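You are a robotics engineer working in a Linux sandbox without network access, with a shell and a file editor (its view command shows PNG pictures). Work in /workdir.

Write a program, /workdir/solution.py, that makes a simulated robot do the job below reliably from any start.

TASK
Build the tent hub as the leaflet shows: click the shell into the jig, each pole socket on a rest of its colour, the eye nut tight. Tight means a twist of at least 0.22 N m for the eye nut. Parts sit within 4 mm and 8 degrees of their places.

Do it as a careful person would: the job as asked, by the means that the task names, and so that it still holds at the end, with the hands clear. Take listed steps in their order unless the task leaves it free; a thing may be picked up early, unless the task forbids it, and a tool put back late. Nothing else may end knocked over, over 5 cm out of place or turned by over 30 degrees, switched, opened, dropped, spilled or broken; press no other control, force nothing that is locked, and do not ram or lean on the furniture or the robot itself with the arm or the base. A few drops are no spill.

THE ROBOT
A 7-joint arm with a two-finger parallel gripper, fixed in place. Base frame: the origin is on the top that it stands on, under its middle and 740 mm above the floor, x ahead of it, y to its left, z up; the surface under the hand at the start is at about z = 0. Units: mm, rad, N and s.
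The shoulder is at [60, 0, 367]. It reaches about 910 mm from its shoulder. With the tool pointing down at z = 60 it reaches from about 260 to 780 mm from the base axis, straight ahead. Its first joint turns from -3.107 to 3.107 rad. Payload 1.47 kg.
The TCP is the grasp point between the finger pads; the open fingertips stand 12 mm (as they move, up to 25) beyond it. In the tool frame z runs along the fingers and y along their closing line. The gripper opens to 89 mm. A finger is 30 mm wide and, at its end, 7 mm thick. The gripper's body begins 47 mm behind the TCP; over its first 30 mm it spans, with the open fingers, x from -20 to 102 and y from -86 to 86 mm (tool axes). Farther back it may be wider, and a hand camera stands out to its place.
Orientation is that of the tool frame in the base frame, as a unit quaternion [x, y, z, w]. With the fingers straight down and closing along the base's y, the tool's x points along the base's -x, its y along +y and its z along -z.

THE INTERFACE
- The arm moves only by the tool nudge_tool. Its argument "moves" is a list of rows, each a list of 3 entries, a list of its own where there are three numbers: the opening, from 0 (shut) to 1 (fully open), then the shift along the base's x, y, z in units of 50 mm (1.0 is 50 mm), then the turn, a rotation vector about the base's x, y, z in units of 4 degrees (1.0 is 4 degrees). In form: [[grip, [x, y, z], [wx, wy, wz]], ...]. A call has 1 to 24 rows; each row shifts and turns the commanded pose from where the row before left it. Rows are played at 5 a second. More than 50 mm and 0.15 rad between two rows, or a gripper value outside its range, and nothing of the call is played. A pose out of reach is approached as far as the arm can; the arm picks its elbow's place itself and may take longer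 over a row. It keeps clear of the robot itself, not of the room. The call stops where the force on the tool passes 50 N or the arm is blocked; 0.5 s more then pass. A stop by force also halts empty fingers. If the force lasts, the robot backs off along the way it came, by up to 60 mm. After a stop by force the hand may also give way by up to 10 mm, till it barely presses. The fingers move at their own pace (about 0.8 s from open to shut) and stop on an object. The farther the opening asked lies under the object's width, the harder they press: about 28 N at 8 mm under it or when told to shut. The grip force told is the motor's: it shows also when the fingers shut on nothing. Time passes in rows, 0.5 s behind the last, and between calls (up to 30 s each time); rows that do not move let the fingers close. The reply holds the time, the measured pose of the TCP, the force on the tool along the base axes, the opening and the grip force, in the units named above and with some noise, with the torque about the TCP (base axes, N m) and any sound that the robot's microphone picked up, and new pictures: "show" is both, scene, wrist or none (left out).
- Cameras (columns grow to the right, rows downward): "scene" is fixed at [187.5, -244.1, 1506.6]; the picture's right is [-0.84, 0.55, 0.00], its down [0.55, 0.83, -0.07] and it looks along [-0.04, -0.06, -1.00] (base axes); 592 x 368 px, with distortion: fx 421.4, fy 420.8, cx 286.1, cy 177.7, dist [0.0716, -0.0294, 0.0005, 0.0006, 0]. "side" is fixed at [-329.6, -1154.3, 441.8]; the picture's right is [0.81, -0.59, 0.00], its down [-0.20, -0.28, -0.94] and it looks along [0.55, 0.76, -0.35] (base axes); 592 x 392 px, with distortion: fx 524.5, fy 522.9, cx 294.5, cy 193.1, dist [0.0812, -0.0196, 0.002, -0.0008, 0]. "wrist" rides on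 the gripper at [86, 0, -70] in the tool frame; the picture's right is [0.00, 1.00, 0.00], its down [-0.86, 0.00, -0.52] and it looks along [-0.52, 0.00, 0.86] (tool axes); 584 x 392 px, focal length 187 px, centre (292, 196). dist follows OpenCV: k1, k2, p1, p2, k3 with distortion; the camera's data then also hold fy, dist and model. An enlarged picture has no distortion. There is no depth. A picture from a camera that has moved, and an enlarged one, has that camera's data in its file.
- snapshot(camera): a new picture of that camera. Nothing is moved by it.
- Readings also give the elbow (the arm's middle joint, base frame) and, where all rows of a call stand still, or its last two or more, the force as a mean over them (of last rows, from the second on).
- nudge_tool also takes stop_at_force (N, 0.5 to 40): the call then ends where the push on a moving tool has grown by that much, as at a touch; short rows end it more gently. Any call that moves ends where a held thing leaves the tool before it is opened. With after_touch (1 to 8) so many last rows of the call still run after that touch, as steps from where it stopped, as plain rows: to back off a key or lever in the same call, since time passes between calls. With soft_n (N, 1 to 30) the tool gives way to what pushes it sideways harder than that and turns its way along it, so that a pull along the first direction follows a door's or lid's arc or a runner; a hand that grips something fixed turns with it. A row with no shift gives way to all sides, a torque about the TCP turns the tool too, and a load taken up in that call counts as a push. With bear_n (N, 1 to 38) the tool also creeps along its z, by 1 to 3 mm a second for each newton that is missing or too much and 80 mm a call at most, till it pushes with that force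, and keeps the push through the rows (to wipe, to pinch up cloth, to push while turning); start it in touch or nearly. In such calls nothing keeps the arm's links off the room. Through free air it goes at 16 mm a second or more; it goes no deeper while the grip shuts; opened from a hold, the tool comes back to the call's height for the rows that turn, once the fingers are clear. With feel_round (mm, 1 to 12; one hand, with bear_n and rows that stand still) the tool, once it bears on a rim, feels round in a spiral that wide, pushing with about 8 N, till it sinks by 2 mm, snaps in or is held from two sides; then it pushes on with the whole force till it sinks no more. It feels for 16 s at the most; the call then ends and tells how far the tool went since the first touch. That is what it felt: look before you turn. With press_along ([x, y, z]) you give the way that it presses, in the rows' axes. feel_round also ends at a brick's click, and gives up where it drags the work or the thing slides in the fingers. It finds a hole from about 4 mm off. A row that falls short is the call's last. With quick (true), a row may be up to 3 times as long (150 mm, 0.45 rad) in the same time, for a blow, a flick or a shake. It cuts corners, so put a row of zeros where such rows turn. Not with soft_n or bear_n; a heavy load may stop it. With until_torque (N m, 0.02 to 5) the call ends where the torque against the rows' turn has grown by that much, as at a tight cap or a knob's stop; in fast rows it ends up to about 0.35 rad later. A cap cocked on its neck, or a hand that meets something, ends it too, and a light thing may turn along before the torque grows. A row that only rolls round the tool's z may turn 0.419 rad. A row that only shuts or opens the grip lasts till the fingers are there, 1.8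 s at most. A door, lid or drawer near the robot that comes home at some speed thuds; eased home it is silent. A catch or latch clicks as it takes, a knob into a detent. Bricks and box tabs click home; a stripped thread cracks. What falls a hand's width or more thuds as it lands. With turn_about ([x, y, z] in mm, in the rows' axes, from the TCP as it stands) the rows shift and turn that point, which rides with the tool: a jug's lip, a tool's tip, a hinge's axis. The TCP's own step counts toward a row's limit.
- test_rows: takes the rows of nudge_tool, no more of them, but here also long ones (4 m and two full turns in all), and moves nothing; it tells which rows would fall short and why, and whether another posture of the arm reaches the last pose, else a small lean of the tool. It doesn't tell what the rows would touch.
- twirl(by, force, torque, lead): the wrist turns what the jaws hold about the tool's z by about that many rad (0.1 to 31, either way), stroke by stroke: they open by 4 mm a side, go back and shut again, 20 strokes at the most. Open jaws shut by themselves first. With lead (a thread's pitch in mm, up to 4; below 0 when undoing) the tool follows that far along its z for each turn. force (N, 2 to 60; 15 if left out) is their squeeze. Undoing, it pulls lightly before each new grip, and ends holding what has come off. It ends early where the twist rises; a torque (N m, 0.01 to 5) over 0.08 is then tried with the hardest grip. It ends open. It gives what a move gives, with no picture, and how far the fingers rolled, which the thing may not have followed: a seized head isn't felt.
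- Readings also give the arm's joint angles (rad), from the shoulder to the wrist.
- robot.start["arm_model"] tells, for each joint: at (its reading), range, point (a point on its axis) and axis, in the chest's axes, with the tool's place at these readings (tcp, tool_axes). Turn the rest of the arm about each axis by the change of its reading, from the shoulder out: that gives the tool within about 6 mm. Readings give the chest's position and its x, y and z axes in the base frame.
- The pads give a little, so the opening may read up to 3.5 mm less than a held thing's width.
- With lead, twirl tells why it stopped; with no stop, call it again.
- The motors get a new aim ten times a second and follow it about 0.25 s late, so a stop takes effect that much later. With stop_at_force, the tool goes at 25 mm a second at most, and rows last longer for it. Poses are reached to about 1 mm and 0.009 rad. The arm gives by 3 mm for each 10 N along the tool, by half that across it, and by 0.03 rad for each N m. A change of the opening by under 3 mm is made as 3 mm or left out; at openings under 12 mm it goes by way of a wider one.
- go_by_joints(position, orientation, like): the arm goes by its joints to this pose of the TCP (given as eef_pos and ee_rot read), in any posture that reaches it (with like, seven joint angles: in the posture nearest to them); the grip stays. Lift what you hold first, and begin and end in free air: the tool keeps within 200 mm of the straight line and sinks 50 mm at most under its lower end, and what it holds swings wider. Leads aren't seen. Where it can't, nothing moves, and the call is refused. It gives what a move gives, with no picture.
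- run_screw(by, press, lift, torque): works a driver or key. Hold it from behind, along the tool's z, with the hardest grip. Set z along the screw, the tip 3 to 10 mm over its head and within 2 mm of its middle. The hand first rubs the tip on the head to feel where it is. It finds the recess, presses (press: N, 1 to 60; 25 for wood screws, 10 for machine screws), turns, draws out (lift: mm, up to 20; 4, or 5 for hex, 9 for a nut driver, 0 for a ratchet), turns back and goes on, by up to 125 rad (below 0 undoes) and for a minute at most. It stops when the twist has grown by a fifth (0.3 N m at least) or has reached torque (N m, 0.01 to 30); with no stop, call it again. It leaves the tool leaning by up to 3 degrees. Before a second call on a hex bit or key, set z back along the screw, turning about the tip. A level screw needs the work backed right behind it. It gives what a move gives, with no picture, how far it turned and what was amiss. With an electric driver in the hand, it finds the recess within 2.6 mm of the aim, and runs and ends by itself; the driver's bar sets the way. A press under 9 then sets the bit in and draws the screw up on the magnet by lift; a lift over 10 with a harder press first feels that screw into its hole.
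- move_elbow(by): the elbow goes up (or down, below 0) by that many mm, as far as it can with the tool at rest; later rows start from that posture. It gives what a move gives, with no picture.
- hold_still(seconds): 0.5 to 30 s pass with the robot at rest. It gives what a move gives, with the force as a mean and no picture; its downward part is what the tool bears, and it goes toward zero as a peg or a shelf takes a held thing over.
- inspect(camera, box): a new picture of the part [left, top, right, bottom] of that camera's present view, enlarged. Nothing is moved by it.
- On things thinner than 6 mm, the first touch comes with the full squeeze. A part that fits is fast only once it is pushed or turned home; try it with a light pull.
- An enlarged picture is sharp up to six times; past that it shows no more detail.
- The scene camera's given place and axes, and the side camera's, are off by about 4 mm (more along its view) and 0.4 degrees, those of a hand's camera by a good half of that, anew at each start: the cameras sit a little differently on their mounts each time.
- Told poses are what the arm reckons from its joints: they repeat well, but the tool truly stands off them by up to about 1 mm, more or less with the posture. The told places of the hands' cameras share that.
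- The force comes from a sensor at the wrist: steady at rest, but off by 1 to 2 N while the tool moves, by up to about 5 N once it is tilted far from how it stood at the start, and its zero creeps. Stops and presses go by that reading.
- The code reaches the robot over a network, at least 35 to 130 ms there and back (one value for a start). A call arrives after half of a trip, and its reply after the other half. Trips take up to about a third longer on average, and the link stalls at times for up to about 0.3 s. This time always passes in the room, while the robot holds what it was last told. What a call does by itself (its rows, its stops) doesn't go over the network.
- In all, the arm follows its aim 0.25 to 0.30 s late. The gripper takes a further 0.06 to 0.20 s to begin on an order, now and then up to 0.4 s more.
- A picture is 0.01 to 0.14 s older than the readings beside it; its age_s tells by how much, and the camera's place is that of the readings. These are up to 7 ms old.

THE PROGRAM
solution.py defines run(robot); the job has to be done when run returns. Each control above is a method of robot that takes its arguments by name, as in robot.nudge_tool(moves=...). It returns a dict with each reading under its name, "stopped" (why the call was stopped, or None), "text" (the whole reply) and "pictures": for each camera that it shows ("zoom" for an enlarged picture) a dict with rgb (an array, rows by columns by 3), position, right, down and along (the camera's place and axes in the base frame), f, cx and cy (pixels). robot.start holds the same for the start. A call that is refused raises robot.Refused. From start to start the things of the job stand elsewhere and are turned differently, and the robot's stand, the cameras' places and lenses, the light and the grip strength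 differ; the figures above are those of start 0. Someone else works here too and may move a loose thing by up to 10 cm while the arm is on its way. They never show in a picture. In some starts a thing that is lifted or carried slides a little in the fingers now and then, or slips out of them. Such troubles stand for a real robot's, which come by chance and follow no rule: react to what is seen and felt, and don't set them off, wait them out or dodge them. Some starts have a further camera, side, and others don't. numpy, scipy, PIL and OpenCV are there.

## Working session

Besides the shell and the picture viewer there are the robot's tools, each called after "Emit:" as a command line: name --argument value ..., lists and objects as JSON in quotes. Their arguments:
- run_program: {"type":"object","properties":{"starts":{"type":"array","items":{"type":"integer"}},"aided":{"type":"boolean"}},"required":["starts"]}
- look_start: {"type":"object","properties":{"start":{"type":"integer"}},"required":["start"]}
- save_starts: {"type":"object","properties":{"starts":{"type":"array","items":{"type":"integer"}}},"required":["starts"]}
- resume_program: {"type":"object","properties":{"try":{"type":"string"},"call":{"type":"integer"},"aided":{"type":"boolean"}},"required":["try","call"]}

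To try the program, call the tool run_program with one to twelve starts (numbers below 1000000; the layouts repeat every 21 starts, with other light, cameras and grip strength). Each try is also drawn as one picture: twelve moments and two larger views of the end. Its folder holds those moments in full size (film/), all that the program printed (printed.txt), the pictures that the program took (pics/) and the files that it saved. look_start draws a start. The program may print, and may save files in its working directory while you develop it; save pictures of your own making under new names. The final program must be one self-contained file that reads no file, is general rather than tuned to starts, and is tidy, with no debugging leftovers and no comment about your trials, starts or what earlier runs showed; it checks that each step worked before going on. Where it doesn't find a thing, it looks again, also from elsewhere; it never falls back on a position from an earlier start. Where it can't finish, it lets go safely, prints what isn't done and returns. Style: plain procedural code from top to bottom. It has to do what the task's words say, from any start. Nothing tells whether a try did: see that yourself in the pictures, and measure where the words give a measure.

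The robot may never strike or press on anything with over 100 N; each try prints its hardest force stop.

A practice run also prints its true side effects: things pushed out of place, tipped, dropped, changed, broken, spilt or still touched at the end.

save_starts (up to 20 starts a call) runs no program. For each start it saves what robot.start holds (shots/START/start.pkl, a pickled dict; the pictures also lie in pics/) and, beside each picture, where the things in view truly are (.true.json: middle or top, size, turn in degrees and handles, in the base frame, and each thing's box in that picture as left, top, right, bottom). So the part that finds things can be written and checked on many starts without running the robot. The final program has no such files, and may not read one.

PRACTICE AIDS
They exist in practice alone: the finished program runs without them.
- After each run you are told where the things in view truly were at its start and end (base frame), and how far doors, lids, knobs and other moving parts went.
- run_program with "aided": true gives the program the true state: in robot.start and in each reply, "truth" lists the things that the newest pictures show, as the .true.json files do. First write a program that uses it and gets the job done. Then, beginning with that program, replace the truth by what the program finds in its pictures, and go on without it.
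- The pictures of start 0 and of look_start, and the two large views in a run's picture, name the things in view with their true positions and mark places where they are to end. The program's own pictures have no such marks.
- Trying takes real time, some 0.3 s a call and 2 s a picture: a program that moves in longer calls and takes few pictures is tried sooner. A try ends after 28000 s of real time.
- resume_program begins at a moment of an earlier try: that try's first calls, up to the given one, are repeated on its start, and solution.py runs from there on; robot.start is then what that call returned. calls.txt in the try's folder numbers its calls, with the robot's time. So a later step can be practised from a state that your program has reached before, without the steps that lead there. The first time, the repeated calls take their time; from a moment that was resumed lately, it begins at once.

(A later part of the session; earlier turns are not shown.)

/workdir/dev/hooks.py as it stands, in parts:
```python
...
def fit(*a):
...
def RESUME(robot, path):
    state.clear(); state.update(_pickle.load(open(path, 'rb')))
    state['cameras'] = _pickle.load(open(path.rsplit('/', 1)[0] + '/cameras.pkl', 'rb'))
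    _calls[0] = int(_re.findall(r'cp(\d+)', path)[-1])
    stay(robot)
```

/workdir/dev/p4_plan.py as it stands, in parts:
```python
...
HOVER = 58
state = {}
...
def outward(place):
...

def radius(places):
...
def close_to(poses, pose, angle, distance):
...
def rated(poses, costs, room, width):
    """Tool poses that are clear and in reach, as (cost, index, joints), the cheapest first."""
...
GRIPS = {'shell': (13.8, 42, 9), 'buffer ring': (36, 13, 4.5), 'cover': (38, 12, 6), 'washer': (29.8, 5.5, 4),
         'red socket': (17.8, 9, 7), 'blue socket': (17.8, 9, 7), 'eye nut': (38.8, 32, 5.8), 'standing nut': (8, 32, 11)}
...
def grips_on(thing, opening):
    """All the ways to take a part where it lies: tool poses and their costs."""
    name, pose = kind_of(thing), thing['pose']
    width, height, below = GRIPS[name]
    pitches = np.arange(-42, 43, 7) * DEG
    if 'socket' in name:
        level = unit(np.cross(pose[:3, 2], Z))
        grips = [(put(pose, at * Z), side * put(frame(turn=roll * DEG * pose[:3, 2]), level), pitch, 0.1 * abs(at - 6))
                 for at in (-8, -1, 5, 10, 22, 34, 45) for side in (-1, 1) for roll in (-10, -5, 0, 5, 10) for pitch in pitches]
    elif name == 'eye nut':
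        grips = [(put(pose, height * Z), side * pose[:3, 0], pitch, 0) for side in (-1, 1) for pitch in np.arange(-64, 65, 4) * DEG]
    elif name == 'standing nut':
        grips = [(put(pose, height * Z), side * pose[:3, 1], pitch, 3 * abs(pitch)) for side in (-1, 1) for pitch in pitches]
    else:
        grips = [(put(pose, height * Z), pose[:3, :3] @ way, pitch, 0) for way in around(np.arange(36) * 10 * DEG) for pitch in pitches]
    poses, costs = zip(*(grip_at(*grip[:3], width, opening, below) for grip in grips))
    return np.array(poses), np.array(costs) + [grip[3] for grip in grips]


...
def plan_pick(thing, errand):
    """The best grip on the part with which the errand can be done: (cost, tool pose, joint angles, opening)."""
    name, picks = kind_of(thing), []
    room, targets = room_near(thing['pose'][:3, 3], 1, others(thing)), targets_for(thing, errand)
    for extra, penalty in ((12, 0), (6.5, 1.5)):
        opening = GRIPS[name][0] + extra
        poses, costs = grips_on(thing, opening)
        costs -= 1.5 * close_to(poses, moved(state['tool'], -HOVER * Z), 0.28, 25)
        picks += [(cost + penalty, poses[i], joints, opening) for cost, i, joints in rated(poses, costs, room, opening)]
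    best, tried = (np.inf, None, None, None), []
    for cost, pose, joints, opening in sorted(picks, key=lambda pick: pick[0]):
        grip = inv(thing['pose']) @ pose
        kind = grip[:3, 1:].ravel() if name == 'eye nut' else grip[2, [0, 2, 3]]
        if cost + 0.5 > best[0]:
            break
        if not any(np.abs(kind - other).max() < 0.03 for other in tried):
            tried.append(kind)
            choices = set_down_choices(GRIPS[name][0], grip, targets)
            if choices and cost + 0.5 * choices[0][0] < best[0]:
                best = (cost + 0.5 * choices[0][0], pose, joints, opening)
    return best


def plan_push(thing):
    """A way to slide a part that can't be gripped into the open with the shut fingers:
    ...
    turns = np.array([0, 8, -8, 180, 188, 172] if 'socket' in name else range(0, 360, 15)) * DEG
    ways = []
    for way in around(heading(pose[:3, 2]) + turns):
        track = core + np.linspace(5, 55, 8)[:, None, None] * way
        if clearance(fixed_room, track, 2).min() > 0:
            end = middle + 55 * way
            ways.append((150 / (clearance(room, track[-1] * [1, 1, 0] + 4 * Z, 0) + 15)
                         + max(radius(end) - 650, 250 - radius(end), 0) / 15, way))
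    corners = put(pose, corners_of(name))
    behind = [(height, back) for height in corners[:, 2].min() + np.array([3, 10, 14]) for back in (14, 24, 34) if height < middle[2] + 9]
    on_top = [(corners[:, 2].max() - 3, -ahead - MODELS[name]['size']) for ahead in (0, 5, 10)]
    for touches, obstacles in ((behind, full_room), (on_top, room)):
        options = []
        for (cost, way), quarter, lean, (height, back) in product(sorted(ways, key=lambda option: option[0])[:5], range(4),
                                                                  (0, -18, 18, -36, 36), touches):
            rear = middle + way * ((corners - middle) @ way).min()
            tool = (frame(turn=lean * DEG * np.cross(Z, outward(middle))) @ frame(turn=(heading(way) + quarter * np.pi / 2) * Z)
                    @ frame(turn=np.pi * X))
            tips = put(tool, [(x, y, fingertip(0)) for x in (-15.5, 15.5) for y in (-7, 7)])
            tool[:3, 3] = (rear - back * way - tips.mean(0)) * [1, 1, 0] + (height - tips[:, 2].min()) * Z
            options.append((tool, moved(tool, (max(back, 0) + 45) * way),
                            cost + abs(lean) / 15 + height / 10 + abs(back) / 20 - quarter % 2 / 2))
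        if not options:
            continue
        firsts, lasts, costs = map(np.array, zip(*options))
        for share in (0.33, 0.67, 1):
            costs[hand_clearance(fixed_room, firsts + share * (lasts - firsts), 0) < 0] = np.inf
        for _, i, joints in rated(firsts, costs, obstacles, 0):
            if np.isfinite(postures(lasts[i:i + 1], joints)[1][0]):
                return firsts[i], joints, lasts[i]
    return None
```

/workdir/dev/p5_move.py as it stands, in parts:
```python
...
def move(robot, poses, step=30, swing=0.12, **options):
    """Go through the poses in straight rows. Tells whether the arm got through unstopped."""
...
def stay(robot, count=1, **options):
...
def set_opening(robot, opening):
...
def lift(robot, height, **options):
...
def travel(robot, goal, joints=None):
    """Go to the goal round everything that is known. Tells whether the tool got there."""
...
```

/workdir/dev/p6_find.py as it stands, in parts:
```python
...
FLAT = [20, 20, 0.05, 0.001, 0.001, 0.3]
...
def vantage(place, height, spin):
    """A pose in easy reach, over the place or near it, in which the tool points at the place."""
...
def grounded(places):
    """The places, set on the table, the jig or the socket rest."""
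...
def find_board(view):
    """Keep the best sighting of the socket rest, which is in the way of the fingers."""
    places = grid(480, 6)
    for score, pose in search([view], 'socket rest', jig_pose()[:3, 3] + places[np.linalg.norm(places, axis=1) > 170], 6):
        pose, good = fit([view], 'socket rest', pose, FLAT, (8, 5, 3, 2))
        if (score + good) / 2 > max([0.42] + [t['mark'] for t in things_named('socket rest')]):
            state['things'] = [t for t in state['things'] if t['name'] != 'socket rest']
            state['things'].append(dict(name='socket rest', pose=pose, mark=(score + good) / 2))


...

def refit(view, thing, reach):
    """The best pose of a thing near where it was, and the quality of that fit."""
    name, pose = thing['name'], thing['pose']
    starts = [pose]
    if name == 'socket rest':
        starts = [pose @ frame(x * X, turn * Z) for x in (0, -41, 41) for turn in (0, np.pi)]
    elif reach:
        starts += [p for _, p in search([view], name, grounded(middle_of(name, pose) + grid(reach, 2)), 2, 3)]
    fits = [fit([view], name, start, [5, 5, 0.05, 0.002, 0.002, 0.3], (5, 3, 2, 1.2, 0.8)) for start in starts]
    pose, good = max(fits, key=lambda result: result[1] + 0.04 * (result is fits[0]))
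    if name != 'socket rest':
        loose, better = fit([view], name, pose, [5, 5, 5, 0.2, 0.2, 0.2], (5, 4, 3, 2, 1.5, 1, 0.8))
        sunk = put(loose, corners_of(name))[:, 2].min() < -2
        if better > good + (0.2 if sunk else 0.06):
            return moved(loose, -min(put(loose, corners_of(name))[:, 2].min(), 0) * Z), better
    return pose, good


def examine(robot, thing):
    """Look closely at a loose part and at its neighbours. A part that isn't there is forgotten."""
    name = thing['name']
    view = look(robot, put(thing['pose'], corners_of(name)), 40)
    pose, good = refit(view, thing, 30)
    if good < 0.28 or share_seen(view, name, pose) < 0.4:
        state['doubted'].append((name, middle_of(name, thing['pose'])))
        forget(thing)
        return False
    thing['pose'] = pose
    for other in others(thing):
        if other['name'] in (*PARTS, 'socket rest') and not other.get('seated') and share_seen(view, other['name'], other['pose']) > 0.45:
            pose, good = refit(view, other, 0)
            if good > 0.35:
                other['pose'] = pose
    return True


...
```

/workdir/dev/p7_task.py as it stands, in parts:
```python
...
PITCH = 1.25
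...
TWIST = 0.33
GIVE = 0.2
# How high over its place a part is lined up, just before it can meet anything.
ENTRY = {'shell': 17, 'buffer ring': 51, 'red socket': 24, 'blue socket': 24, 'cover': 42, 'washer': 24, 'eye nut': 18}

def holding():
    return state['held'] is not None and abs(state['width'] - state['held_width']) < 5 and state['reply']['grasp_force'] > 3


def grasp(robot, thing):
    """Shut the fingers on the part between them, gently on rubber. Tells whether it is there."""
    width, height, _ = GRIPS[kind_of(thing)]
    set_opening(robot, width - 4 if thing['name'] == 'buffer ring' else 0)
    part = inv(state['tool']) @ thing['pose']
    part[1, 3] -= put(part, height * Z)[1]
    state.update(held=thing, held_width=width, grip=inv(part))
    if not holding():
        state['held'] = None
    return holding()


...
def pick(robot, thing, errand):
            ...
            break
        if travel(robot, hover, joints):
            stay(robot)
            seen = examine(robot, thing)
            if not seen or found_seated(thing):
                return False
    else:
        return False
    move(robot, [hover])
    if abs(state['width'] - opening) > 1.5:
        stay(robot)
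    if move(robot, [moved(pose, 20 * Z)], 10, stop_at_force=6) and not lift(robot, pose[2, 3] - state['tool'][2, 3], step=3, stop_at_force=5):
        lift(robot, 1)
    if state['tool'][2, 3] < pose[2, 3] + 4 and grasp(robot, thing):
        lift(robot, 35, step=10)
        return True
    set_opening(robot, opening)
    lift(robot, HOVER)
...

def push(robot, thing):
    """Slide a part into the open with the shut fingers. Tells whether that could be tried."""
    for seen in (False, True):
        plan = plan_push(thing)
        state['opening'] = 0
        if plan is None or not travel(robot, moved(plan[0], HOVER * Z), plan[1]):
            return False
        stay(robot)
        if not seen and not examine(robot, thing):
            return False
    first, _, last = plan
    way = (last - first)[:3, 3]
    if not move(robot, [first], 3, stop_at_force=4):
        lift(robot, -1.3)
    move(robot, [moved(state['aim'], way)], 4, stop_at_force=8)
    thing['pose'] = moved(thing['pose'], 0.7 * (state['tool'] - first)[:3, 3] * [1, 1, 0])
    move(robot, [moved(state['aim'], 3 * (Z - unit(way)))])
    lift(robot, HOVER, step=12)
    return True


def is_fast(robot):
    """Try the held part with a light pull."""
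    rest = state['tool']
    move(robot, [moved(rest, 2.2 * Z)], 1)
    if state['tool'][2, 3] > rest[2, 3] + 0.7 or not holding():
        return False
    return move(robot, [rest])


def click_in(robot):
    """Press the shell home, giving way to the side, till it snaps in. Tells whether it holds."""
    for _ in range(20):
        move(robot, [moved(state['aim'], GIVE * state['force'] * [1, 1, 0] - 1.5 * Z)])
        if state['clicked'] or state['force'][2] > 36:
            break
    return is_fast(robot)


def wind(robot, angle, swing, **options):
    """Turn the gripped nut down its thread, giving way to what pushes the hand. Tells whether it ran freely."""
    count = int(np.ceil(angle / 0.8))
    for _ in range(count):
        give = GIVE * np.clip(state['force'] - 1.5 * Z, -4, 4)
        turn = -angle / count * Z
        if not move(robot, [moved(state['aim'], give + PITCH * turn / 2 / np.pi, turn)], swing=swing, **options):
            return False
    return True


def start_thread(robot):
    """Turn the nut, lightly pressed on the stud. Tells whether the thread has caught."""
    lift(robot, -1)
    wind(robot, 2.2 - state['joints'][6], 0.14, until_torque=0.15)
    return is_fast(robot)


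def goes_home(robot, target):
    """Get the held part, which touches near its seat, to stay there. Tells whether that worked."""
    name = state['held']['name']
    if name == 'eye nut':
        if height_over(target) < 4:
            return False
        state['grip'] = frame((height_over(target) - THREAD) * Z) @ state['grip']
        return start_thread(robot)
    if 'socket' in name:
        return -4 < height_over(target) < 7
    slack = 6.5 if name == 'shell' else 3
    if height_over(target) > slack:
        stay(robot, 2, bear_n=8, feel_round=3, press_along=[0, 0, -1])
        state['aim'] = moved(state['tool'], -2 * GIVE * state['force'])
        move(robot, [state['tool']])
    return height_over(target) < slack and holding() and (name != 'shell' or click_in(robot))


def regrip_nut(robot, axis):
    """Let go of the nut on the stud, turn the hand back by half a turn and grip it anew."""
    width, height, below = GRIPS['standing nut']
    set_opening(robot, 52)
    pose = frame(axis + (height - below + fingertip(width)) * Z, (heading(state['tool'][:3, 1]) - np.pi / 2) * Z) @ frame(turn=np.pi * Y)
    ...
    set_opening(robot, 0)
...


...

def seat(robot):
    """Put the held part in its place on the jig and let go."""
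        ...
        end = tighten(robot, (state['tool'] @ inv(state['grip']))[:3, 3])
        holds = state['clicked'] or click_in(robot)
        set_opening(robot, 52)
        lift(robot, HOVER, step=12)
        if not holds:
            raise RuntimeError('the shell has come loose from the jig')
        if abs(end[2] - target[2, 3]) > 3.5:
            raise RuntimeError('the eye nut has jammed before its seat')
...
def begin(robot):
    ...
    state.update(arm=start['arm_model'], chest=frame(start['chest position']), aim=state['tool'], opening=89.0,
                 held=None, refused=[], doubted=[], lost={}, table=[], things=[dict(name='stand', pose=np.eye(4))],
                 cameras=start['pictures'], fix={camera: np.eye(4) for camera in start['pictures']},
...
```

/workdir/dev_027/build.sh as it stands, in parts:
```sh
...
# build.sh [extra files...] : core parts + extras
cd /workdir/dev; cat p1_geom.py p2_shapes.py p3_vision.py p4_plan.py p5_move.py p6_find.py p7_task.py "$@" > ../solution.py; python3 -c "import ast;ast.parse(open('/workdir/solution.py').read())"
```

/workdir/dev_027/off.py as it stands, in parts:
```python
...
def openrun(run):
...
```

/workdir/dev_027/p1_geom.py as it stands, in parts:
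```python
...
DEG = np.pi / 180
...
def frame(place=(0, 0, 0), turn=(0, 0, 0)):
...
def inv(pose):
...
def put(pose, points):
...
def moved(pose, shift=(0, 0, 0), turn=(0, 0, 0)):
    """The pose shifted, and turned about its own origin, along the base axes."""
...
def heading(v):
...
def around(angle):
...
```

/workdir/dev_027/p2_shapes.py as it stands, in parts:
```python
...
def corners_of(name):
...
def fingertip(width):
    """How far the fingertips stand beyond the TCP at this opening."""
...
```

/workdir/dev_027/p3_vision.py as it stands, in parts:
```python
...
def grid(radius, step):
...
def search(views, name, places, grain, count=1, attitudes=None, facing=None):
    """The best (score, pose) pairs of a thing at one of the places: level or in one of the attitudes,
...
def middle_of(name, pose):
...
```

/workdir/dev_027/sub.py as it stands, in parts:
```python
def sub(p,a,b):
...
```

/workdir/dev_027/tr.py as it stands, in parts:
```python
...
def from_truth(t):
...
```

```bash
cd /workdir; n=$(grep -n 'pop' runs/031_start23/trace.txt | tail -1 | cut -d: -f1); sed -n "$((n-22)),$((n+8))p" runs/031_start23/trace.txt | cut -c1-170 | sed -E "s/\{'until_torque': 0.1\}/UT/"
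```

```text
303 nudge 1  t505 [451.8 -43.1 113.7] F [0.1, 0.6, 0.1] T 0.01 w 51.7 0.1   
304 nudge 1  t506 [451.7 -43.1 113.6] F [0.0, 0.5, 0.2] T 0.01 w 8.0 27.6   mean force: [0.01, 0.57, 0.11]
305 nudge 12 UT t509 [451.6 -42.5 113.5] F [-1.2, 3.0, 0.9] T 0.04 w 8.0 27.9   
306 nudge 12 UT t512 [451.7 -41.8 113.3] F [-0.2, 1.0, 0.1] T 0.02 w 8.0 28.1   
307 nudge 12 UT t515 [452.4 -41.6 113.5] F [2.0, 1.5, -0.1] T 0.04 w 8.0 28.1   
308 nudge 12 UT t518 [452.9 -41.7 113.1] F [1.6, 2.3, 2.5] T 0.04 w 8.0 28.2   
309 nudge 1  t520 [452.8 -42.1 112.6] F [-0.3, 0.4, -0.1] T 0.0 w 51.7 0.2   mean force: [0.31, 0.89, 0.7]
310 nudge 24  t525 [452.4 -43.  113.6] F [-0.1, 0.5, -0.2] T 0.01 w 51.7 0.0   
311 nudge 1  t526 [451.9 -43.  113.4] F [-0.2, 0.3, -0.3] T 0.0 w 51.7 0.2   
312 nudge 1  t527 [452.  -43.  113.4] F [0.0, 0.1, -0.2] T 0.0 w 8.0 28.0   mean force: [-0.06, 0.33, -0.24]
313 nudge 12 UT t530 [451.6 -42.6 113.1] F [-0.3, 0.7, 0.0] T 0.02 w 8.0 28.1   
314 nudge 12 UT t533 [451.8 -42.2 113. ] F [-1.9, 3.3, 0.6] T 0.03 w 8.0 27.8   
315 nudge 12 UT t536 [452.4 -42.1 112.8] F [1.5, 2.5, 2.5] T 0.04 w 8.0 28.5   
316 nudge 12 UT t539 [452.8 -42.1 112.7] F [4.1, 1.1, 0.0] T 0.04 w 8.0 27.6   
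317 nudge 1  t541 [452.5 -42.6 112.5] F [-0.2, 0.4, 0.0] T 0.0 w 51.7 0.1   mean force: [0.09, 0.66, 0.08]
318 nudge 24  t546 [452.1 -42.9 112.5] F [-0.2, 0.4, 0.1] T 0.0 w 51.7 0.1   
319 nudge 1  t547 [451.5 -43.  112.6] F [0.0, 0.4, 0.0] T 0.0 w 51.7 0.1   
320 nudge 1  t549 [451.8 -43.5 112.7] F [-1.0, 1.6, 0.1] T 0.0 w 8.0 28.0   mean force: [-0.51, 1.03, 0.12]
321 nudge 12 UT t552 [451.3 -42.7 112.5] F [-1.3, 0.6, 0.1] T 0.03 w 8.0 27.3   
322 nudge 12 UT t555 [451.5 -41.7 112.2] F [-2.6, 3.0, 0.7] T 0.02 w 8.0 28.0   
323 nudge 12 UT t558 [452.2 -41.2 112.1] F [1.8, 3.0, -0.1] T 0.04 w 8.0 28.1   
324 nudge 12 UT t561 [453.1 -41.6 111.8] F [2.8, 0.0, 0.6] T 0.01 w 8.0 27.5   
325 nudge 1  t563 [451.7 -41.  111.2] F [-0.2, 0.5, 0.0] T 0.01 w 52.1 0.0   mean force: [0.58, 0.54, 0.21] | heard: pop
326 nudge 24  t568 [452.4 -43.2 112.4] F [-0.2, 0.6, -0.2] T 0.01 w 52.1 0.0   
327 nudge 1  t569 [452.5 -43.4 112.4] F [0.0, 0.3, 0.0] T 0.01 w 52.1 0.1   
328 nudge 1  t570 [452.3 -43.2 112.2] F [-0.7, 1.3, -0.1] T 0.05 w 8.0 28.2   mean force: [-0.43, 0.78, -0.07]
329 nudge 12 UT t573 [452.2 -42.9 112. ] F [-0.4, 0.4, 0.3] T 0.03 w 8.0 27.9   
330 nudge 12 UT t576 [452.3 -42.5 111.8] F [-0.2, 0.8, 0.1] T 0.02 w 8.0 28.0   
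331 nudge 12 UT t579 [452.4 -42.5 111.6] F [1.5, 2.6, 2.7] T 0.04 w 8.0 28.0   
332 nudge 12 UT t582 [452.5 -42.5 111.5] F [0.0, 0.5, 0.1] T 0.02 w 8.0 27.7   
333 nudge 1  t584 [452.  -41.8 111.4] F [-0.3, 0.4, 0.1] T 0.01 w 52.5 0.0   mean force: [-0.07, 0.44, -0.06]
```

```bash
cd /workdir; n=$(grep -n 'plan_pick eye nut' runs/031_start35/trace.txt | head -1 | cut -d: -f1); sed -n "$((n)),$((n+26))p" runs/031_start35/trace.txt | cut -c1-175; cat > /tmp/q.py <<'E'
import sys; sys.path.insert(0,'/workdir/dev')
from off import *
for run in ('031_start35','031_start25','031_start30','031_start34'):
    L=openrun(run)
    for t in L['log'][-1]['things'] if run!='031_start34' else L['log'][20]['things']:
        if t['name'] in('eye nut',): 
            m=middle_of(t['name'],t['pose']); print(run,t['name'],m.round(),'r',radius(m).round(),'axis vs outward',np.round((heading(t['pose'][:3,2])-heading(outward(m)))/DEG))
E
python3 /tmp/q.py; python3 - <<'E'
import sys; sys.path.insert(0,'/workdir/dev')
from off import *
for L in range(20):
    o=[]
    for t in true_things(L):
        p=from_truth(t)
        if p['name'] in GRIPS and 'socket' not in p['name']: o.append('%s %.0f'%(p['name'][-5:],radius(p['pose'][:3,3]))+('(%.0f)'%((heading(p['pose'][:3,2])-heading(outward(p['pose'][:3,3])))/DEG) if p['name']=='eye nut' else ''))
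    print(L,sorted(o))
E
```

```text
  > plan_pick eye nut stand cost inf False op None (0.3s)
  > plan_pick eye nut shift cost inf False op None (0.3s)
CHECKPOINT handle eye nut call 268
  > plan_push eye nut ('[ 829.9 -188.6   52.8] tilt 36.0 yaw -66.5', array([ 791., -211.,   53.])) (0.6s)
269 go_by   t426 [ 829.9 -188.   111.6] F [-1.6, 0.7, -1.0] T -0.02 w 37.6 0.1 [-0.24  1.11  0.    1.22  0.03  0.18  0.79]  
270 nudge 1  t427 [ 829.6 -187.7  111.1] F [-1.8, 1.0, -1.2] T -0.03 w 0.0 23.0   mean force: [-1.66, 0.94, -1.1]
271 picture 72 wrist zoom 3.2
  > refit eye nut q 0.61 [ 863.  -210.    15.1] tilt 75.8 yaw 115.1 moved [-0.8  1.8  0. ] (0.3s)
  > plan_push eye nut ('[ 830.6 -185.4   52.5] tilt 36.0 yaw -70.6', array([ 790., -205.,   52.])) (0.5s)
272 go_by   t429 [ 830.4 -184.8  109.9] F [-2.0, 0.8, -1.2] T -0.02 w 0.0 22.5 [-0.22  1.12 -0.01  1.23  0.06  0.17  0.85]  
273 nudge 1  t430 [ 830.5 -184.3  110.7] F [-1.5, 1.0, -0.9] T -0.05 w 0.0 22.7   mean force: [-1.6, 0.84, -0.88]
274 nudge 20 {'stop_at_force': 4} t434 [ 830.5 -184.1   52.7] F [-1.9, 0.9, -1.0] T -0.03 w 0.0 22.4   
275 nudge 12 {'stop_at_force': 8} t438 [ 790.1 -203.4   52.9] F [-1.6, 0.8, -1.1] T -0.03 w 0.0 22.8   
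276 nudge 1  t438 [ 792.  -202.8   54.9] F [-1.6, 0.2, -0.8] T 0.02 w 0.0 22.5   
277 nudge 5  t440 [ 792.2 -202.4  113.7] F [-1.7, 1.0, -1.1] T -0.04 w 0.0 22.8   
  > plan_pick eye nut stand cost inf False op None (0.3s)
  > plan_pick eye nut shift cost inf False op None (0.4s)
CHECKPOINT handle eye nut call 277
  > plan_push eye nut ('[ 839.7 -180.8   41.4] tilt 36.0 yaw -70.7', array([ 786., -206.,   41.])) (0.6s)
278 go_by   t442 [ 839.2 -179.7   99.4] F [-1.5, 0.8, -1.2] T -0.01 w 0.0 22.7 [-0.18  1.17 -0.06  1.15  0.08  0.19  0.88]  
279 nudge 1  t443 [ 839.2 -179.6   99.5] F [-1.4, 0.7, -0.9] T -0.01 w 0.0 22.7   mean force: [-1.43, 0.83, -0.98]
280 picture 73 wrist zoom 2.7
  > refit eye nut q 0.61 [ 863.3 -210.    15. ] tilt 76.0 yaw 115.2 moved [28.3 13.1 -0.1] (0.4s)
  > plan_push eye nut ('[ 830.8 -185.4   52.4] tilt 36.0 yaw -70.5', array([ 790., -205.,   52.])) (0.6s)
281 go_by   t445 [ 830.5 -184.   110.9] F [-1.8, 0.8, -0.7] T -0.01 w 0.0 23.0 [-0.21  1.12 -0.03  1.23  0.08  0.17  0.84]  
282 nudge 1  t446 [ 830.6 -184.   110.8] F [-1.5, 0.7, -0.8] T -0.01 w 0.0 22.8   mean force: [-1.58, 0.78, -0.84]
283 nudge 20 {'stop_at_force': 4} t451 [ 830.8 -184.    52.7] F [-1.4, 0.8, -0.6] T -0.02 w 0.0 22.7   
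031_start35 eye nut [ 823. -199.    8.] r 789.0 axis vs outward 130.0
031_start25 eye nut [ 353. -153.    8.] r 330.0 axis vs outward 57.0
031_start30 eye nut [723. -91.   8.] r 669.0 axis vs outward -19.0
031_start34 eye nut [575. 374.   8.] r 637.0 axis vs outward 84.0
0 [' ring 548', 'asher 572', 'cover 586', 'e nut 627(138)', 'shell 749']
1 [' ring 749', 'asher 809', 'cover 661', 'e nut 726(197)', 'shell 411']
2 [' ring 698', 'asher 464', 'cover 797', 'e nut 598(154)', 'shell 606']
3 [' ring 732', 'asher 512', 'cover 730', 'e nut 368(106)', 'shell 520']
4 [' ring 419', 'asher 500', 'cover 194', 'e nut 317(64)', 'shell 338']
5 [' ring 532', 'asher 402', 'cover 469', 'e nut 455(-93)', 'shell 257']
6 [' ring 372', 'asher 735', 'cover 831', 'e nut 499(-38)', 'shell 664']
7 [' ring 623', 'asher 650', 'cover 739', 'e nut 573(-79)', 'shell 495']
8 [' ring 782', 'asher 578', 'cover 827', 'e nut 721(183)', 'shell 661']
9 [' ring 764', 'asher 485', 'cover 734', 'e nut 658(-59)', 'shell 666']
10 [' ring 571', 'asher 466', 'cover 756', 'e nut 827(156)', 'shell 689']
11 [' ring 712', 'asher 555', 'cover 530', 'e nut 363(11)', 'shell 640']
12 [' ring 832', 'asher 733', 'cover 526', 'e nut 661(172)', 'shell 639']
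13 [' ring 748', 'asher 671', 'cover 749', 'e nut 638(87)', 'shell 620']
14 [' ring 721', 'asher 616', 'cover 628', 'e nut 831(130)', 'shell 406']
15 [' ring 673', 'asher 602', 'cover 631', 'e nut 802(229)', 'shell 524']
16 [' ring 639', 'asher 808', 'cover 770', 'e nut 700(90)', 'shell 492']
17 [' ring 793', 'asher 468', 'cover 800', 'e nut 407(102)', 'shell 680']
18 [' ring 555', 'asher 551', 'cover 750', 'e nut 683(-192)', 'shell 609']
19 [' ring 302', 'asher 399', 'cover 666', 'e nut 462(-54)', 'shell 505']
```

```bash
cd /workdir; for r in 031_start23 031_start28; do n=$(grep -n 'CHECKPOINT handle buffer' runs/$r/trace.txt | head -1 | cut -d: -f1); sed -n "$((n+1)),$((n+16))p" runs/$r/trace.txt | cut -c1-165; echo; done
```

```text
  > plan_pick buffer ring seat cost 3.4 [ 601.2 -439.2   32.9] tilt 0.0 yaw -110.1 op 48 (0.4s)
54 go_by   t105 [ 600.6 -438.5   91.2] F [-0.2, 0.0, 0.0] T 0.0 w 22.1 0.0 [-0.68  1.12  0.01  0.99 -0.01  1.03  1.24]  
55 nudge 1  t106 [ 600.7 -438.3   91.2] F [-0.1, 0.3, -0.1] T 0.0 w 48.1 0.1   mean force: [-0.11, 0.25, -0.02]
56 picture 21 wrist zoom 3.1
  > refit buffer ring q 0.70 [ 602.8 -438.7   -0.1] tilt 0.3 yaw -0.0 moved [ 1.7  0.5 -0. ] (0.1s)
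  > plan_pick buffer ring seat cost 1.9 [ 602.9 -438.7   32.9] tilt 0.0 yaw -110.0 op 48 (0.4s)
57 nudge 1  t108 [ 602.6 -437.5   91.1] F [-0.1, 0.2, 0.0] T -0.01 w 48.1 0.0   
58 nudge 4 {'stop_at_force': 6} t110 [ 602.2 -437.1   53.5] F [0.0, 0.2, 0.0] T -0.01 w 48.1 0.1   
59 nudge 7 {'stop_at_force': 5} t112 [ 602.5 -437.7   33.2] F [0.1, 0.2, 0.0] T -0.01 w 48.1 0.2   
60 nudge 1  t113 [ 602.5 -437.6   33. ] F [-0.1, 0.4, 0.3] T -0.01 w 34.4 10.5   mean force: [-0.02, 0.28, 0.12]
61 nudge 4  t114 [ 602.7 -437.8   67.8] F [0.1, 0.2, 0.0] T -0.01 w 31.5 0.0  stopped in row 4: the held thing left the tool; the commande 
  > pick buffer ring seat True (1.2s)
62 go_by   t119 [ 526.5 -375.9  220.7] F [0.2, 0.4, 0.0] T -0.03 w 31.5 0.0 [-0.7   0.34  0.02  2.09 -0.02  0.3  -1.73]  
63 nudge 1  t120 [ 526.6 -376.   220.6] F [0.3, 0.3, 0.0] T -0.03 w 88.8 0.0   mean force: [0.25, 0.32, 0.02]
64 picture 22 wrist zoom 2.2
65 go_by   t123 [ 526.6 -376.3  221.2] F [0.1, 0.3, 0.0] T -0.02 w 88.8 0.1 [-0.66  0.35 -0.02  2.08  0.01  0.31 -0.  ]  

  > plan_pick buffer ring seat cost 3.5 [ 231.1 -599.    32.9] tilt 0.0 yaw -49.6 op 48 (0.4s)
59 go_by   t114 [ 231.2 -598.9   91.1] F [0.2, -0.2, -0.1] T 0.01 w 22.1 0.0 [-1.29  0.83 -0.    1.54  0.    0.78 -0.43]  
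60 nudge 1  t115 [ 231.4 -598.8   91.2] F [0.4, -0.1, -0.3] T -0.01 w 48.1 0.0   mean force: [0.37, -0.15, -0.23]
61 picture 20 wrist zoom 3.1
  > refit buffer ring q 0.65 [ 231.2 -599.2   -0.1] tilt 0.6 yaw -0.3 moved [ 0.2 -0.3 -0. ] (0.1s)
  > plan_pick buffer ring seat cost 2.0 [ 231.3 -599.3   32.9] tilt 0.0 yaw -50.3 op 48 (0.4s)
62 nudge 1  t116 [ 231.5 -598.7   91.2] F [0.4, 0.0, 0.0] T 0.0 w 48.1 0.0   
63 nudge 4 {'stop_at_force': 6} t118 [ 231.3 -599.    53.2] F [0.1, -0.4, -0.2] T 0.0 w 48.1 0.0   
64 nudge 7 {'stop_at_force': 5} t120 [ 231.5 -599.1   32.8] F [0.4, -0.3, -0.1] T 0.0 w 48.1 0.0   
65 nudge 1  t122 [ 231.5 -599.    32.7] F [0.3, -0.3, 0.2] T 0.0 w 34.3 9.3   mean force: [0.47, -0.33, 0.11]
66 nudge 4  t124 [ 231.4 -598.6   68.4] F [0.4, -0.4, -0.2] T -0.01 w 34.3 8.7   
  > pick buffer ring seat True (1.2s)
67 go_by   t126 [ 266.9 -493.9  104.1] F [1.9, -0.5, 0.4] T -0.03 w 31.7 0.1 [-1.17  0.55 -0.01  1.99  0.01  0.58 -0.4 ] the held thing left the tool; the commanded 
68 go_by   t128 [ 266.5 -494.7  220.8] F [0.4, -0.8, -0.4] T 0.0 w 31.7 0.0 [-1.16  0.34 -0.02  1.93  0.01  0.88 -1.75]  
69 nudge 1  t130 [ 266.5 -494.6  220.5] F [0.4, -0.7, -0.2] T 0.0 w 88.4 0.0   mean force: [0.3, -0.69, -0.25]
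70 picture 21 wrist zoom 2.1
```

```bash
cd /workdir; for r in runs/02[3-9]* runs/03*; do [ -f $r/trace.txt ] && awk -v r=$(basename $r) '/CHECKPOINT handle/ {c=$3" "$4; k++} /left the tool/ {printf "%s #%d %s call %s z %s\n", r,k,c,$1,$0}' $r/trace.txt | sed -E 's/ z .*\] F.* w / w /' | cut -c1-70; done; ls runs | sed -n '23,60p' | tr '\n' ' '
```

```text
026_start0 #5 red socket call 114 w 0.0 22.7  stopped in row 4: the he
026_start0 #14 eye nut call 266 w 1.1 2.9  stopped in row 4: the held 
026_start3 #8 blue socket call 188 w 0.0 22.9 [ 0.12  0.48  0.01  2.09
027_start0 #13 cover call call 257 w 0.0 20.4 [-1.34  0.42  0.    2.19
027_start0 #15 washer call call 292 w 0.0 23.5 [-1.09  0.13 -0.01  2.5
030_start5 #8 red socket call 164 w 0.0 22.5 [-1.52  0.64 -0.12  2.02 
030_start5 #16 red socket call 283 w 0.0 22.6  stopped in row 4: the h
030_start5 #20 red socket call 345 w 0.0 23.1  stopped in row 4: the h
031_start23 #2 buffer ring call 61 w 31.5 0.0  stopped in row 4: the h
031_start28 #2 buffer ring call 67 w 31.7 0.1 [-1.17  0.55 -0.01  1.99
031_start28 #4 red socket call 106 w 0.0 22.3  stopped in row 2: the h
031_start28 #8 red socket call 152 w 0.0 22.6  stopped in row 3: the h
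031_start28 #12 red socket call 200 w 0.0 22.7  stopped in row 3: the 
031_start28 #18 blue socket call 316 w 0.0 22.9  stopped in row 2: the
031_start34 #12 eye nut call 260 w 0.9 2.2 [ 0.49  0.91 -0.12  2.21  0
018_start1 019_start1 020_start1 021_start1 022_start1 023_start1 024_start1 025_start1 026_start0 026_start12 026_start3 026_start6 027_start0 027_start12 027_start5 027_start6 028_start6 029_start6 030_start0 030_start5 031_start23 031_start25 031_start28 031_start30 031_start34 031_start35 
```

```bash
cd /workdir/dev; cp -r /workdir/dev /workdir/dev_031; python3 - <<'E'
import sys; sys.path.insert(0,'/workdir/dev')
from sub import sub
# nut: fork drive
s=open('p7_task.py').read()
a=s.index('def is_fast(robot):'); b=s.index('def goes_home(')
s=s[:a]+'''def is_fast(robot):
    """Try what the fingers grip with a light pull."""
    rest, width = state['tool'], state['width']
    move(robot, [moved(rest, 2.2 * Z)], 1)
    if state['tool'][2, 3] > rest[2, 3] + 0.7 or abs(state['width'] - width) > 2:
        return False
    return move(robot, [rest])


def click_in(robot):
    """Press the shell home, giving way to the side, till it snaps in. Tells whether it holds."""
    for _ in range(20):
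        move(robot, [moved(state['aim'], GIVE * state['force'] * [1, 1, 0] - 1.5 * Z)])
        if state['clicked'] or state['force'][2] > 36:
            break
    state['clicked'] = is_fast(robot)
    return state['clicked']


def wind(robot, angle, swing, offset=np.zeros(3), **options):
    """Turn the nut down its thread, giving way to what pushes the hand. The offset leads from the nut's axis
    to the tool, in the tool's axes. Tells whether the nut ran freely."""
    count = int(np.ceil(angle / 0.8))
    for _ in range(count):
        turn, arm = -angle / count * Z, state['tool'][:3, :3] @ offset
        shift = put(frame(turn=turn), arm) - arm + PITCH * turn / 2 / np.pi + GIVE * np.clip(state['force'] - 1.5 * Z, -4, 4)
        if not move(robot, [moved(state['aim'], shift, turn)], swing=swing, **options):
            return False
    return True


def start_thread(robot):
    """Turn the nut, lightly pressed on the stud. Tells whether the thread has caught."""
    lift(robot, -1)
    wind(robot, 2.2 - state['joints'][6], 0.14, -inv(state['grip'])[:3, 3], until_torque=0.15)
    return is_fast(robot)


'''+s[b:]
a=s.index('def regrip_nut('); b=s.index('def seat(')
s=s[:a]+'''def straddle(robot, foot):
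    """Turn the open hand back by half a turn and set the fingers round the nut's eye, with some play,
    so that they turn it like a fork and can't lever the shell out of the jig."""
    _, height, below = GRIPS['standing nut']
    set_opening(robot, 52)
    pose = frame(foot + (height - below + fingertip(FORK)) * Z, (heading(state['tool'][:3, 1]) - np.pi / 2) * Z) @ frame(turn=np.pi * Y)
    move(robot, [moved(pose, turn=turn * Z) for turn in np.linspace(0, np.pi * (state['joints'][6] > 0.4), 4)], swing=0.14)
    set_opening(robot, FORK)


def tighten(robot, foot):
    """Run the started nut down in half turns and twist it tight. The foot is the middle of its lower face;
    gives that point at the end."""
    for _ in range(24):
        straddle(robot, foot)
        first, zero = state['joints'][6], state['reply']['torque'][2]
        if not wind(robot, min(np.pi, 2.4 - first), 0.066, until_torque=0.1):
            for _ in range(30):
                if state['reply']['torque'][2] - zero < TWIST:
                    wind(robot, 0.02, 0.02)
        tight = state['reply']['torque'][2] - zero >= TWIST
        foot = np.append(state['aim'][:2, 3], foot[2] - PITCH * (state['joints'][6] - first) / 2 / np.pi)
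        move(robot, [moved(state['aim'], turn=(FORK - GRIPS['standing nut'][0]) / 30 * Z)])
        if not state['clicked']:
            set_opening(robot, 0)
            if not click_in(robot):
                raise RuntimeError('the shell has come loose from the jig')
        if tight:
            return foot
    raise RuntimeError('the eye nut does not get tight')


'''+s[b:]
open('p7_task.py','w').write(s)
sub('p7_task.py','''        holds = state['clicked'] or click_in(robot)
''','')
sub('p7_task.py','''        if not holds:
            raise RuntimeError('the shell has come loose from the jig')
        if abs(end''','''        if abs(end''')
sub('p7_task.py','GIVE = 0.2\n','GIVE = 0.2\nFORK = 13\n')
sub('p7_task.py',"abs(state['width'] - state['held_width']) < 5 and","abs(state['width'] - state['held_width']) < 2.5 and")
sub('p7_task.py','''    set_opening(robot, width - 4 if thing['name'] == 'buffer ring' else 0)
''','''    soft = thing['name'] == 'buffer ring'
    set_opening(robot, width - 4 if soft else 0)
''')
sub('p7_task.py',"held_width=width, grip","held_width=width - 1.5 * soft, grip")
sub('p7_task.py','''    move(robot, [hover])
    if abs(state''','''    state['tried'].append(pose)
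    move(robot, [hover])
    if abs(state''')
sub('p7_task.py',"refused=[], doubted","refused=[], tried=[], doubted")
sub('p4_plan.py','''0.28, 25)
''','''0.28, 25)
        costs += 4 * sum(close_to(poses, pose, 0.2, 10) for pose in state['tried'])
''')
# push
s=open('p7_task.py').read()
a=s.index('def push('); b=s.index("    first, _, last = plan")
s=s[:a]+'''def push(robot, thing):
    """Slide a part that can't be gripped into the open with the shut fingers. Tells whether that could be tried."""
    state['opening'] = 89
    if not any(travel(robot, vantage(middle_of(thing['name'], thing['pose']), 150, spin)) for spin in (0, 90, -90)):
        return False
    stay(robot)
    if not examine(robot, thing):
        return False
    if np.isfinite(plan_pick(thing, 'shift')[0]):
        return True
    set_opening(robot, 0)
    plan = plan_push(thing)
    if plan is None or not travel(robot, moved(plan[0], HOVER * Z), plan[1]):
        return False
'''+s[b:]
open('p7_task.py','w').write(s)
sub('p4_plan.py','''        grips = [(put(pose, height * Z), side * pose[:3, 0], pitch, 0) for side in (-1, 1) for pitch in np.arange(-64, 65, 4) * DEG]
''','''        grips = [(put(pose, height * Z), side * around(heading(pose[:3, 0]) + turn * DEG) if turn else side * pose[:3, 0], pitch, 0.2 * abs(turn))
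                 for side in (-1, 1) for turn in (-20, -10, 0, 10, 20) for pitch in np.arange(-64, 65, 4) * DEG]
''')
s=open('p4_plan.py').read()
a=s.index('    corners = put(pose, corners_of(name))\n    behind'); b=s.index('        if not options:')
s=s[:a]+'''    corners = put(pose, corners_of(name))
    heights = [height for height in corners[:, 2].min() + np.array([3, 10, 14]) if height < middle[2] + 9]
    peak = corners[corners[:, 2] > corners[:, 2].max() - 1].mean(0)
    for from_behind in (True, False):
        options = []
        for (cost, way), quarter, lean in product(sorted(ways, key=lambda option: option[0])[:5], range(4), (0, -18, 18, -36, 36)):
            tool = (frame(turn=lean * DEG * np.cross(Z, outward(middle))) @ frame(turn=(heading(way) + quarter * np.pi / 2) * Z)
                    @ frame(turn=np.pi * X))
            tips = put(tool, [(x, y, fingertip(0)) for x in (-15.5, 15.5) for y in (-7, 7)])
            tip, rear = tips[tips[:, 2] < tips[:, 2].min() + 1].mean(0), middle + way * ((corners - middle) @ way).min()
            touches = [((rear - back * way) * [1, 1, 0] + height * Z, back) for height in heights for back in (14, 24, 34)]
            for point, back in touches if from_behind else [(peak - 3 * Z, 0)]:
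                options.append((moved(tool, point - tip), moved(tool, point - tip + (back + 45) * way),
                                cost + abs(lean) / 15 + point[2] / 10 + back / 20 - quarter % 2 / 2))
'''+s[b:]
s=s.replace("rated(firsts, costs, obstacles, 0)","rated(firsts, costs, full_room if from_behind else room, 0)")
open('p4_plan.py','w').write(s)
# board
sub('p6_find.py','''        pose, good = fit([view], 'socket rest', pose, FLAT, (8, 5, 3, 2))
''','''        pose, good = max((fit([view], 'socket rest', pose @ frame(turn=turn * Z), FLAT, (8, 5, 3, 2)) for turn in (0, np.pi)),
                         key=lambda result: result[1])
''')
s=open('p6_find.py').read()
a=s.index('def refit('); b=s.index('def examine(')
s=s[:a]+'''def refit(view, thing, reach):
    """The best pose of a thing near where it was, and the quality of that fit."""
    name, pose = thing['name'], thing['pose']
    starts = [(pose, 0.04)]
    if name == 'socket rest':
        starts = [(pose @ frame(x * X, turn * Z), 0.06 * (x == 0) + 0.02 * (turn == 0)) for x in (0, -41, 41) for turn in (0, np.pi)]
    elif reach:
        starts += [(start, 0) for _, start in search([view], name, grounded(middle_of(name, pose) + grid(reach, 2)), 2, 3)]
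    fits = [(*fit([view], name, start, [5, 5, 0.05, 0.002, 0.002, 0.3], (5, 3, 2, 1.2, 0.8)), bonus) for start, bonus in starts]
    pose, good, _ = max(fits, key=lambda result: result[1] + result[2])
    if name != 'socket rest':
        loose, better = fit([view], name, pose, [5, 5, 5, 0.2, 0.2, 0.2], (5, 4, 3, 2, 1.5, 1, 0.8))
        sunk = max(-put(loose, corners_of(name))[:, 2].min(), 0)
        leans = np.linalg.norm(loose[2, :3] - pose[2, :3]) > 4 * DEG
        if better > good + (0.06 if leans and sunk < 2 else 0.17):
            return moved(loose, sunk * Z), better
    return pose, good


'''+s[b:]
open('p6_find.py','w').write(s)
sub('p6_find.py',"            if good > 0.35:\n","            if good > (0.25 if other['name'] == 'socket rest' else 0.35):\n")
sub('t_plan.py',"refused=[],","refused=[],tried=[],")
sub('hooks.py',"    stay(robot)\n","    state.setdefault('tried', []); state.setdefault('clicked', True)\n    stay(robot)\n")
E
cat x10.py; grep CHECKPOINT ../runs/031_start23/trace.txt | tail -3; bash /tmp/tp.sh
```

```text
def run(robot):
    RESUME(robot,'/workdir/runs/027_start6/cp225.pkl')
    mount(robot,'eye nut')
    CHECKPOINT(robot,'done')
CHECKPOINT handle washer call 225
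CHECKPOINT handle eye nut call 241
CHECKPOINT handle eye nut call 260
LAYOUT 0
  red socket  shift r=247 c 11.5 op 12 tilt 35 roll  -0 j [-0.33  0.47 -0.39  2.63 -0.48  0.57 -0.33] | tilt 35 cost 1.2  1.8s
      route legs 3 h 76 held
  eye nut     stand r=603 c 13.7 op 12 tilt 28 roll  -0 j [-0.52  0.92 -0.46  1.96 -0.05 -0.02 -2.24] | tilt 64 cost 7.3  1.7s
LAYOUT 1
      route legs 3 h 66 held
  washer      seat r=806 c  8.0 op 12 tilt 35 roll   0 j [-0.35  1.41  0.11  0.9   0.04  0.23 -0.25] | tilt 35 cost 1.4  0.6s
  eye nut     stand r=687 c  7.2 op 12 tilt 56 roll   0 j [-1.07  1.32  0.52  1.71 -0.38 -0.58 -0.5 ] | tilt 42 cost 2.8  1.5s
LAYOUT 2
  eye nut     stand r=569 c  9.3 op 12 tilt 28 roll  -0 j [-0.07  0.85 -0.43  2.12  0.03 -0.16 -2.42] | tilt 64 cost 6.6  2.7s
LAYOUT 3
  eye nut     stand r=361 c 12.8 op 12 tilt 48 roll   0 j [ 0.39  0.78 -0.6   2.34 -0.56  0.63  2.58] | tilt 45 cost 5.2  2.5s
LAYOUT 4
  red socket  shift r=613 c  9.3 op  6 tilt  0 roll   0 j [-0.64  0.94  0.    1.55  0.    0.65  1.4 ] | tilt 0 cost 0.0  1.9s
  eye nut     push [ 329. -168.   15.] [-0.53  0.85  0.  ] z 41 tilt 18 roll -15 j [-0.53  0.48 -0.02  2.36 -0.02  0.62 -1.09]
  eye nut     stand r=293 c  7.4 op 12 tilt 40 roll  -0 j [ 0.18  0.59 -0.27  2.36 -0.35  0.81 -0.33] | tilt 58 cost 4.1  1.3s
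LAYOUT 5
      NO ROUTE
      route legs 3 h 62 held
  eye nut     stand r=455 c  7.6 op 12 tilt 60 roll   0 j [-2.22  1.04  0.53  1.86  0.51  0.97 -2.5 ] | tilt 44 cost 1.7  1.8s
LAYOUT 6
  cover       seat r=825 c  6.2 op 12 tilt 42 roll   0 j [-0.62  1.5   0.02  0.8   0.01  0.11 -0.04] | tilt 42 cost 1.8  0.5s
  eye nut     stand r=528 c  7.4 op 12 tilt 40 roll  -0 j [-0.99  1.2   0.15  1.08  0.17  1.49  0.42] | tilt 64 cost 4.2  1.4s
LAYOUT 7
  eye nut     stand r=583 c  6.8 op 12 tilt 60 roll   0 j [-2.01  1.46  0.41  0.84  0.42  1.52 -2.31] | tilt 44 cost 1.7  1.7s
LAYOUT 8
  cover       seat r=821 c  6.1 op 12 tilt 42 roll   0 j [-0.27  1.47 -0.06  0.86 -0.02  0.09  0.11] | tilt 42 cost 1.8  0.5s
  eye nut     stand r=682 c  7.4 op 12 tilt 52 roll   0 j [-0.59  1.15  0.07  1.76 -0.07 -0.68 -0.06] | tilt 40 cost 3.9  1.1s
LAYOUT 9
  blue socket push [423. -23.   9.] [0.54 0.84 0.  ] z 28 tilt  0 roll   0 j [-0.26  0.42 -0.    2.68 -0.    0.04 -1.25]
  eye nut     shift r=674 c  3.4 op 12 tilt  0 roll  -0 j [-0.13  1.15 -0.    1.14 -0.    0.86  0.98] | tilt 0 cost 1.4  1.9s
      route legs 3 h 106 held
  eye nut     stand r=448 c  7.4 op 12 tilt 40 roll  -0 j [0.6  0.98 0.03 1.48 0.04 1.37 0.09] | tilt 58 cost 4.1  1.2s
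      route legs 3 h 80 held
LAYOUT 10
  blue socket shift r=183 c 12.0 op  6 tilt 42 roll  -5 j [ 0.92  0.46 -0.02  2.57 -0.04  0.85 -0.15] | tilt 42 cost 1.9  1.4s
  eye nut     stand r=795 c  8.0 op 12 tilt 40 roll  -0 j [ 0.02  1.4  -0.43  1.   -0.16  0.21 -2.25] | tilt 58 cost 4.2  1.3s
LAYOUT 11
  eye nut     stand r=398 c  7.4 op 12 tilt 40 roll  -0 j [-0.55  0.85 -0.04  1.75 -0.06  1.23 -0.09] | tilt 58 cost 4.1  1.3s
LAYOUT 12
  buffer ring seat r=826 c  7.8 op 12 tilt 42 roll   0 j [-0.49  1.5   0.07  0.79  0.02  0.12 -0.13] | tilt 42 cost 2.2  0.6s
  blue socket seat r=182 c  6.3 op 12 tilt 35 roll   0 j [-1.01  0.35  0.43  2.85  0.67  0.49  0.17] | tilt 37 cost 1.6  0.9s
  eye nut     stand r=621 c  6.8 op 12 tilt 56 roll   0 j [-0.56  1.14 -0.15  1.98  0.21 -0.92  0.16] | tilt 42 cost 2.8  1.1s
LAYOUT 13
  red socket  seat r=364 c  9.7 op 12 tilt 35 roll  -5 j [0.5  0.62 0.27 2.21 0.35 0.83 0.31] | tilt 37 cost 4.2  0.8s
      route legs 3 h 107 held
      route legs 3 h 94 
      route legs 3 h 62 held
  eye nut     push [591. 353.  15.] [ 0.72 -0.69  0.  ] z 28 tilt  0 roll   0 j [ 0.69  1.    0.    1.43  0.    0.72 -0.12]
  eye nut     stand r=650 c  7.7 op 12 tilt 36 roll  -0 j [ 0.96  1.23 -0.35  1.11 -0.32  1.02 -1.11] | tilt 59 cost 4.3  1.8s
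LAYOUT 14
      route legs 1 h 345 held
      route legs 3 h 122 held
      route legs 3 h 107 held
      route legs 3 h 94 
      route legs 3 h 71 held
  eye nut     push [ 864. -209.   15.] [-0.91 -0.42  0.  ] z 53 tilt 36 roll -28 j [-0.27  1.47  0.02  0.72  0.02  0.32  0.84]
  eye nut     shift r=772 c  9.8 op 12 tilt 24 roll  -0 j [-0.12  1.41 -0.21  0.76 -0.16  0.69  0.94] | tilt 24 cost 1.4  1.0s
  eye nut     stand r=557 c  6.9 op 12 tilt 56 roll   0 j [-0.64  1.1   0.04  2.19 -0.07 -1.13 -0.06] | tilt 42 cost 2.8  1.2s
LAYOUT 15
  eye nut     stand r=779 c  7.6 op 12 tilt 40 roll  -0 j [-1.4   1.49  0.45  0.73  0.32  0.67  1.71] | tilt 64 cost 4.0  1.1s
      route legs 3 h 65 held
LAYOUT 16
  washer      seat r=805 c  7.9 op 12 tilt 35 roll   0 j [-0.58  1.4   0.07  0.92  0.03  0.21 -0.16] | tilt 35 cost 1.4  0.5s
  eye nut     stand r=700 c 10.1 op 12 tilt 40 roll  -0 j [-0.19  1.45 -0.38  0.73 -0.34  1.12 -1.24] | tilt 59 cost 5.1  2.0s
LAYOUT 17
  blue socket seat r=334 c 13.5 op  6 tilt 35 roll  -5 j [ 0.38  0.58 -0.37  2.37 -0.43  0.67 -0.64] | tilt 37 cost 6.2  1.1s
      route legs 3 h 100 
  eye nut     shift r=401 c  3.1 op 12 tilt  0 roll  -0 j [-0.61  0.51 -0.    2.46 -0.    0.17 -1.71] | tilt 0 cost 1.0  2.9s
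  eye nut     stand r=479 c  7.3 op 12 tilt 40 roll  -0 j [-0.83  1.08  0.02  1.28  0.02  1.47  0.05] | tilt 58 cost 4.1  1.3s
      route legs 3 h 80 held
LAYOUT 18
  blue socket push [167. 244.   9.] [ 0.14 -0.99  0.  ] z 39 tilt  0 roll   0 j [ 1.26  0.35 -0.    2.74 -0.    0.05  1.12]
  blue socket shift r=198 c 17.2 op  6 tilt 43 roll  10 j [-0.24  0.45  0.44  2.86  1.38  0.53  0.12] | tilt 43 cost 2.8  1.4s
  eye nut     stand r=644 c  6.8 op 12 tilt 56 roll   0 j [ 0.72  1.19 -0.29  1.88  0.33 -0.8   0.27] | tilt 42 cost 2.8  1.1s
LAYOUT 19
  red socket  shift r=173 c  9.5 op 12 tilt 42 roll   0 j [-1.21  0.47  0.2   2.66  0.26  0.72  0.14] | tilt 42 cost 1.6  1.9s
  eye nut     stand r=487 c  7.2 op 12 tilt 60 roll   0 j [-1.26  1.33  0.26  1.03  0.3   1.68 -2.6 ] | tilt 44 cost 1.7  1.7s
```

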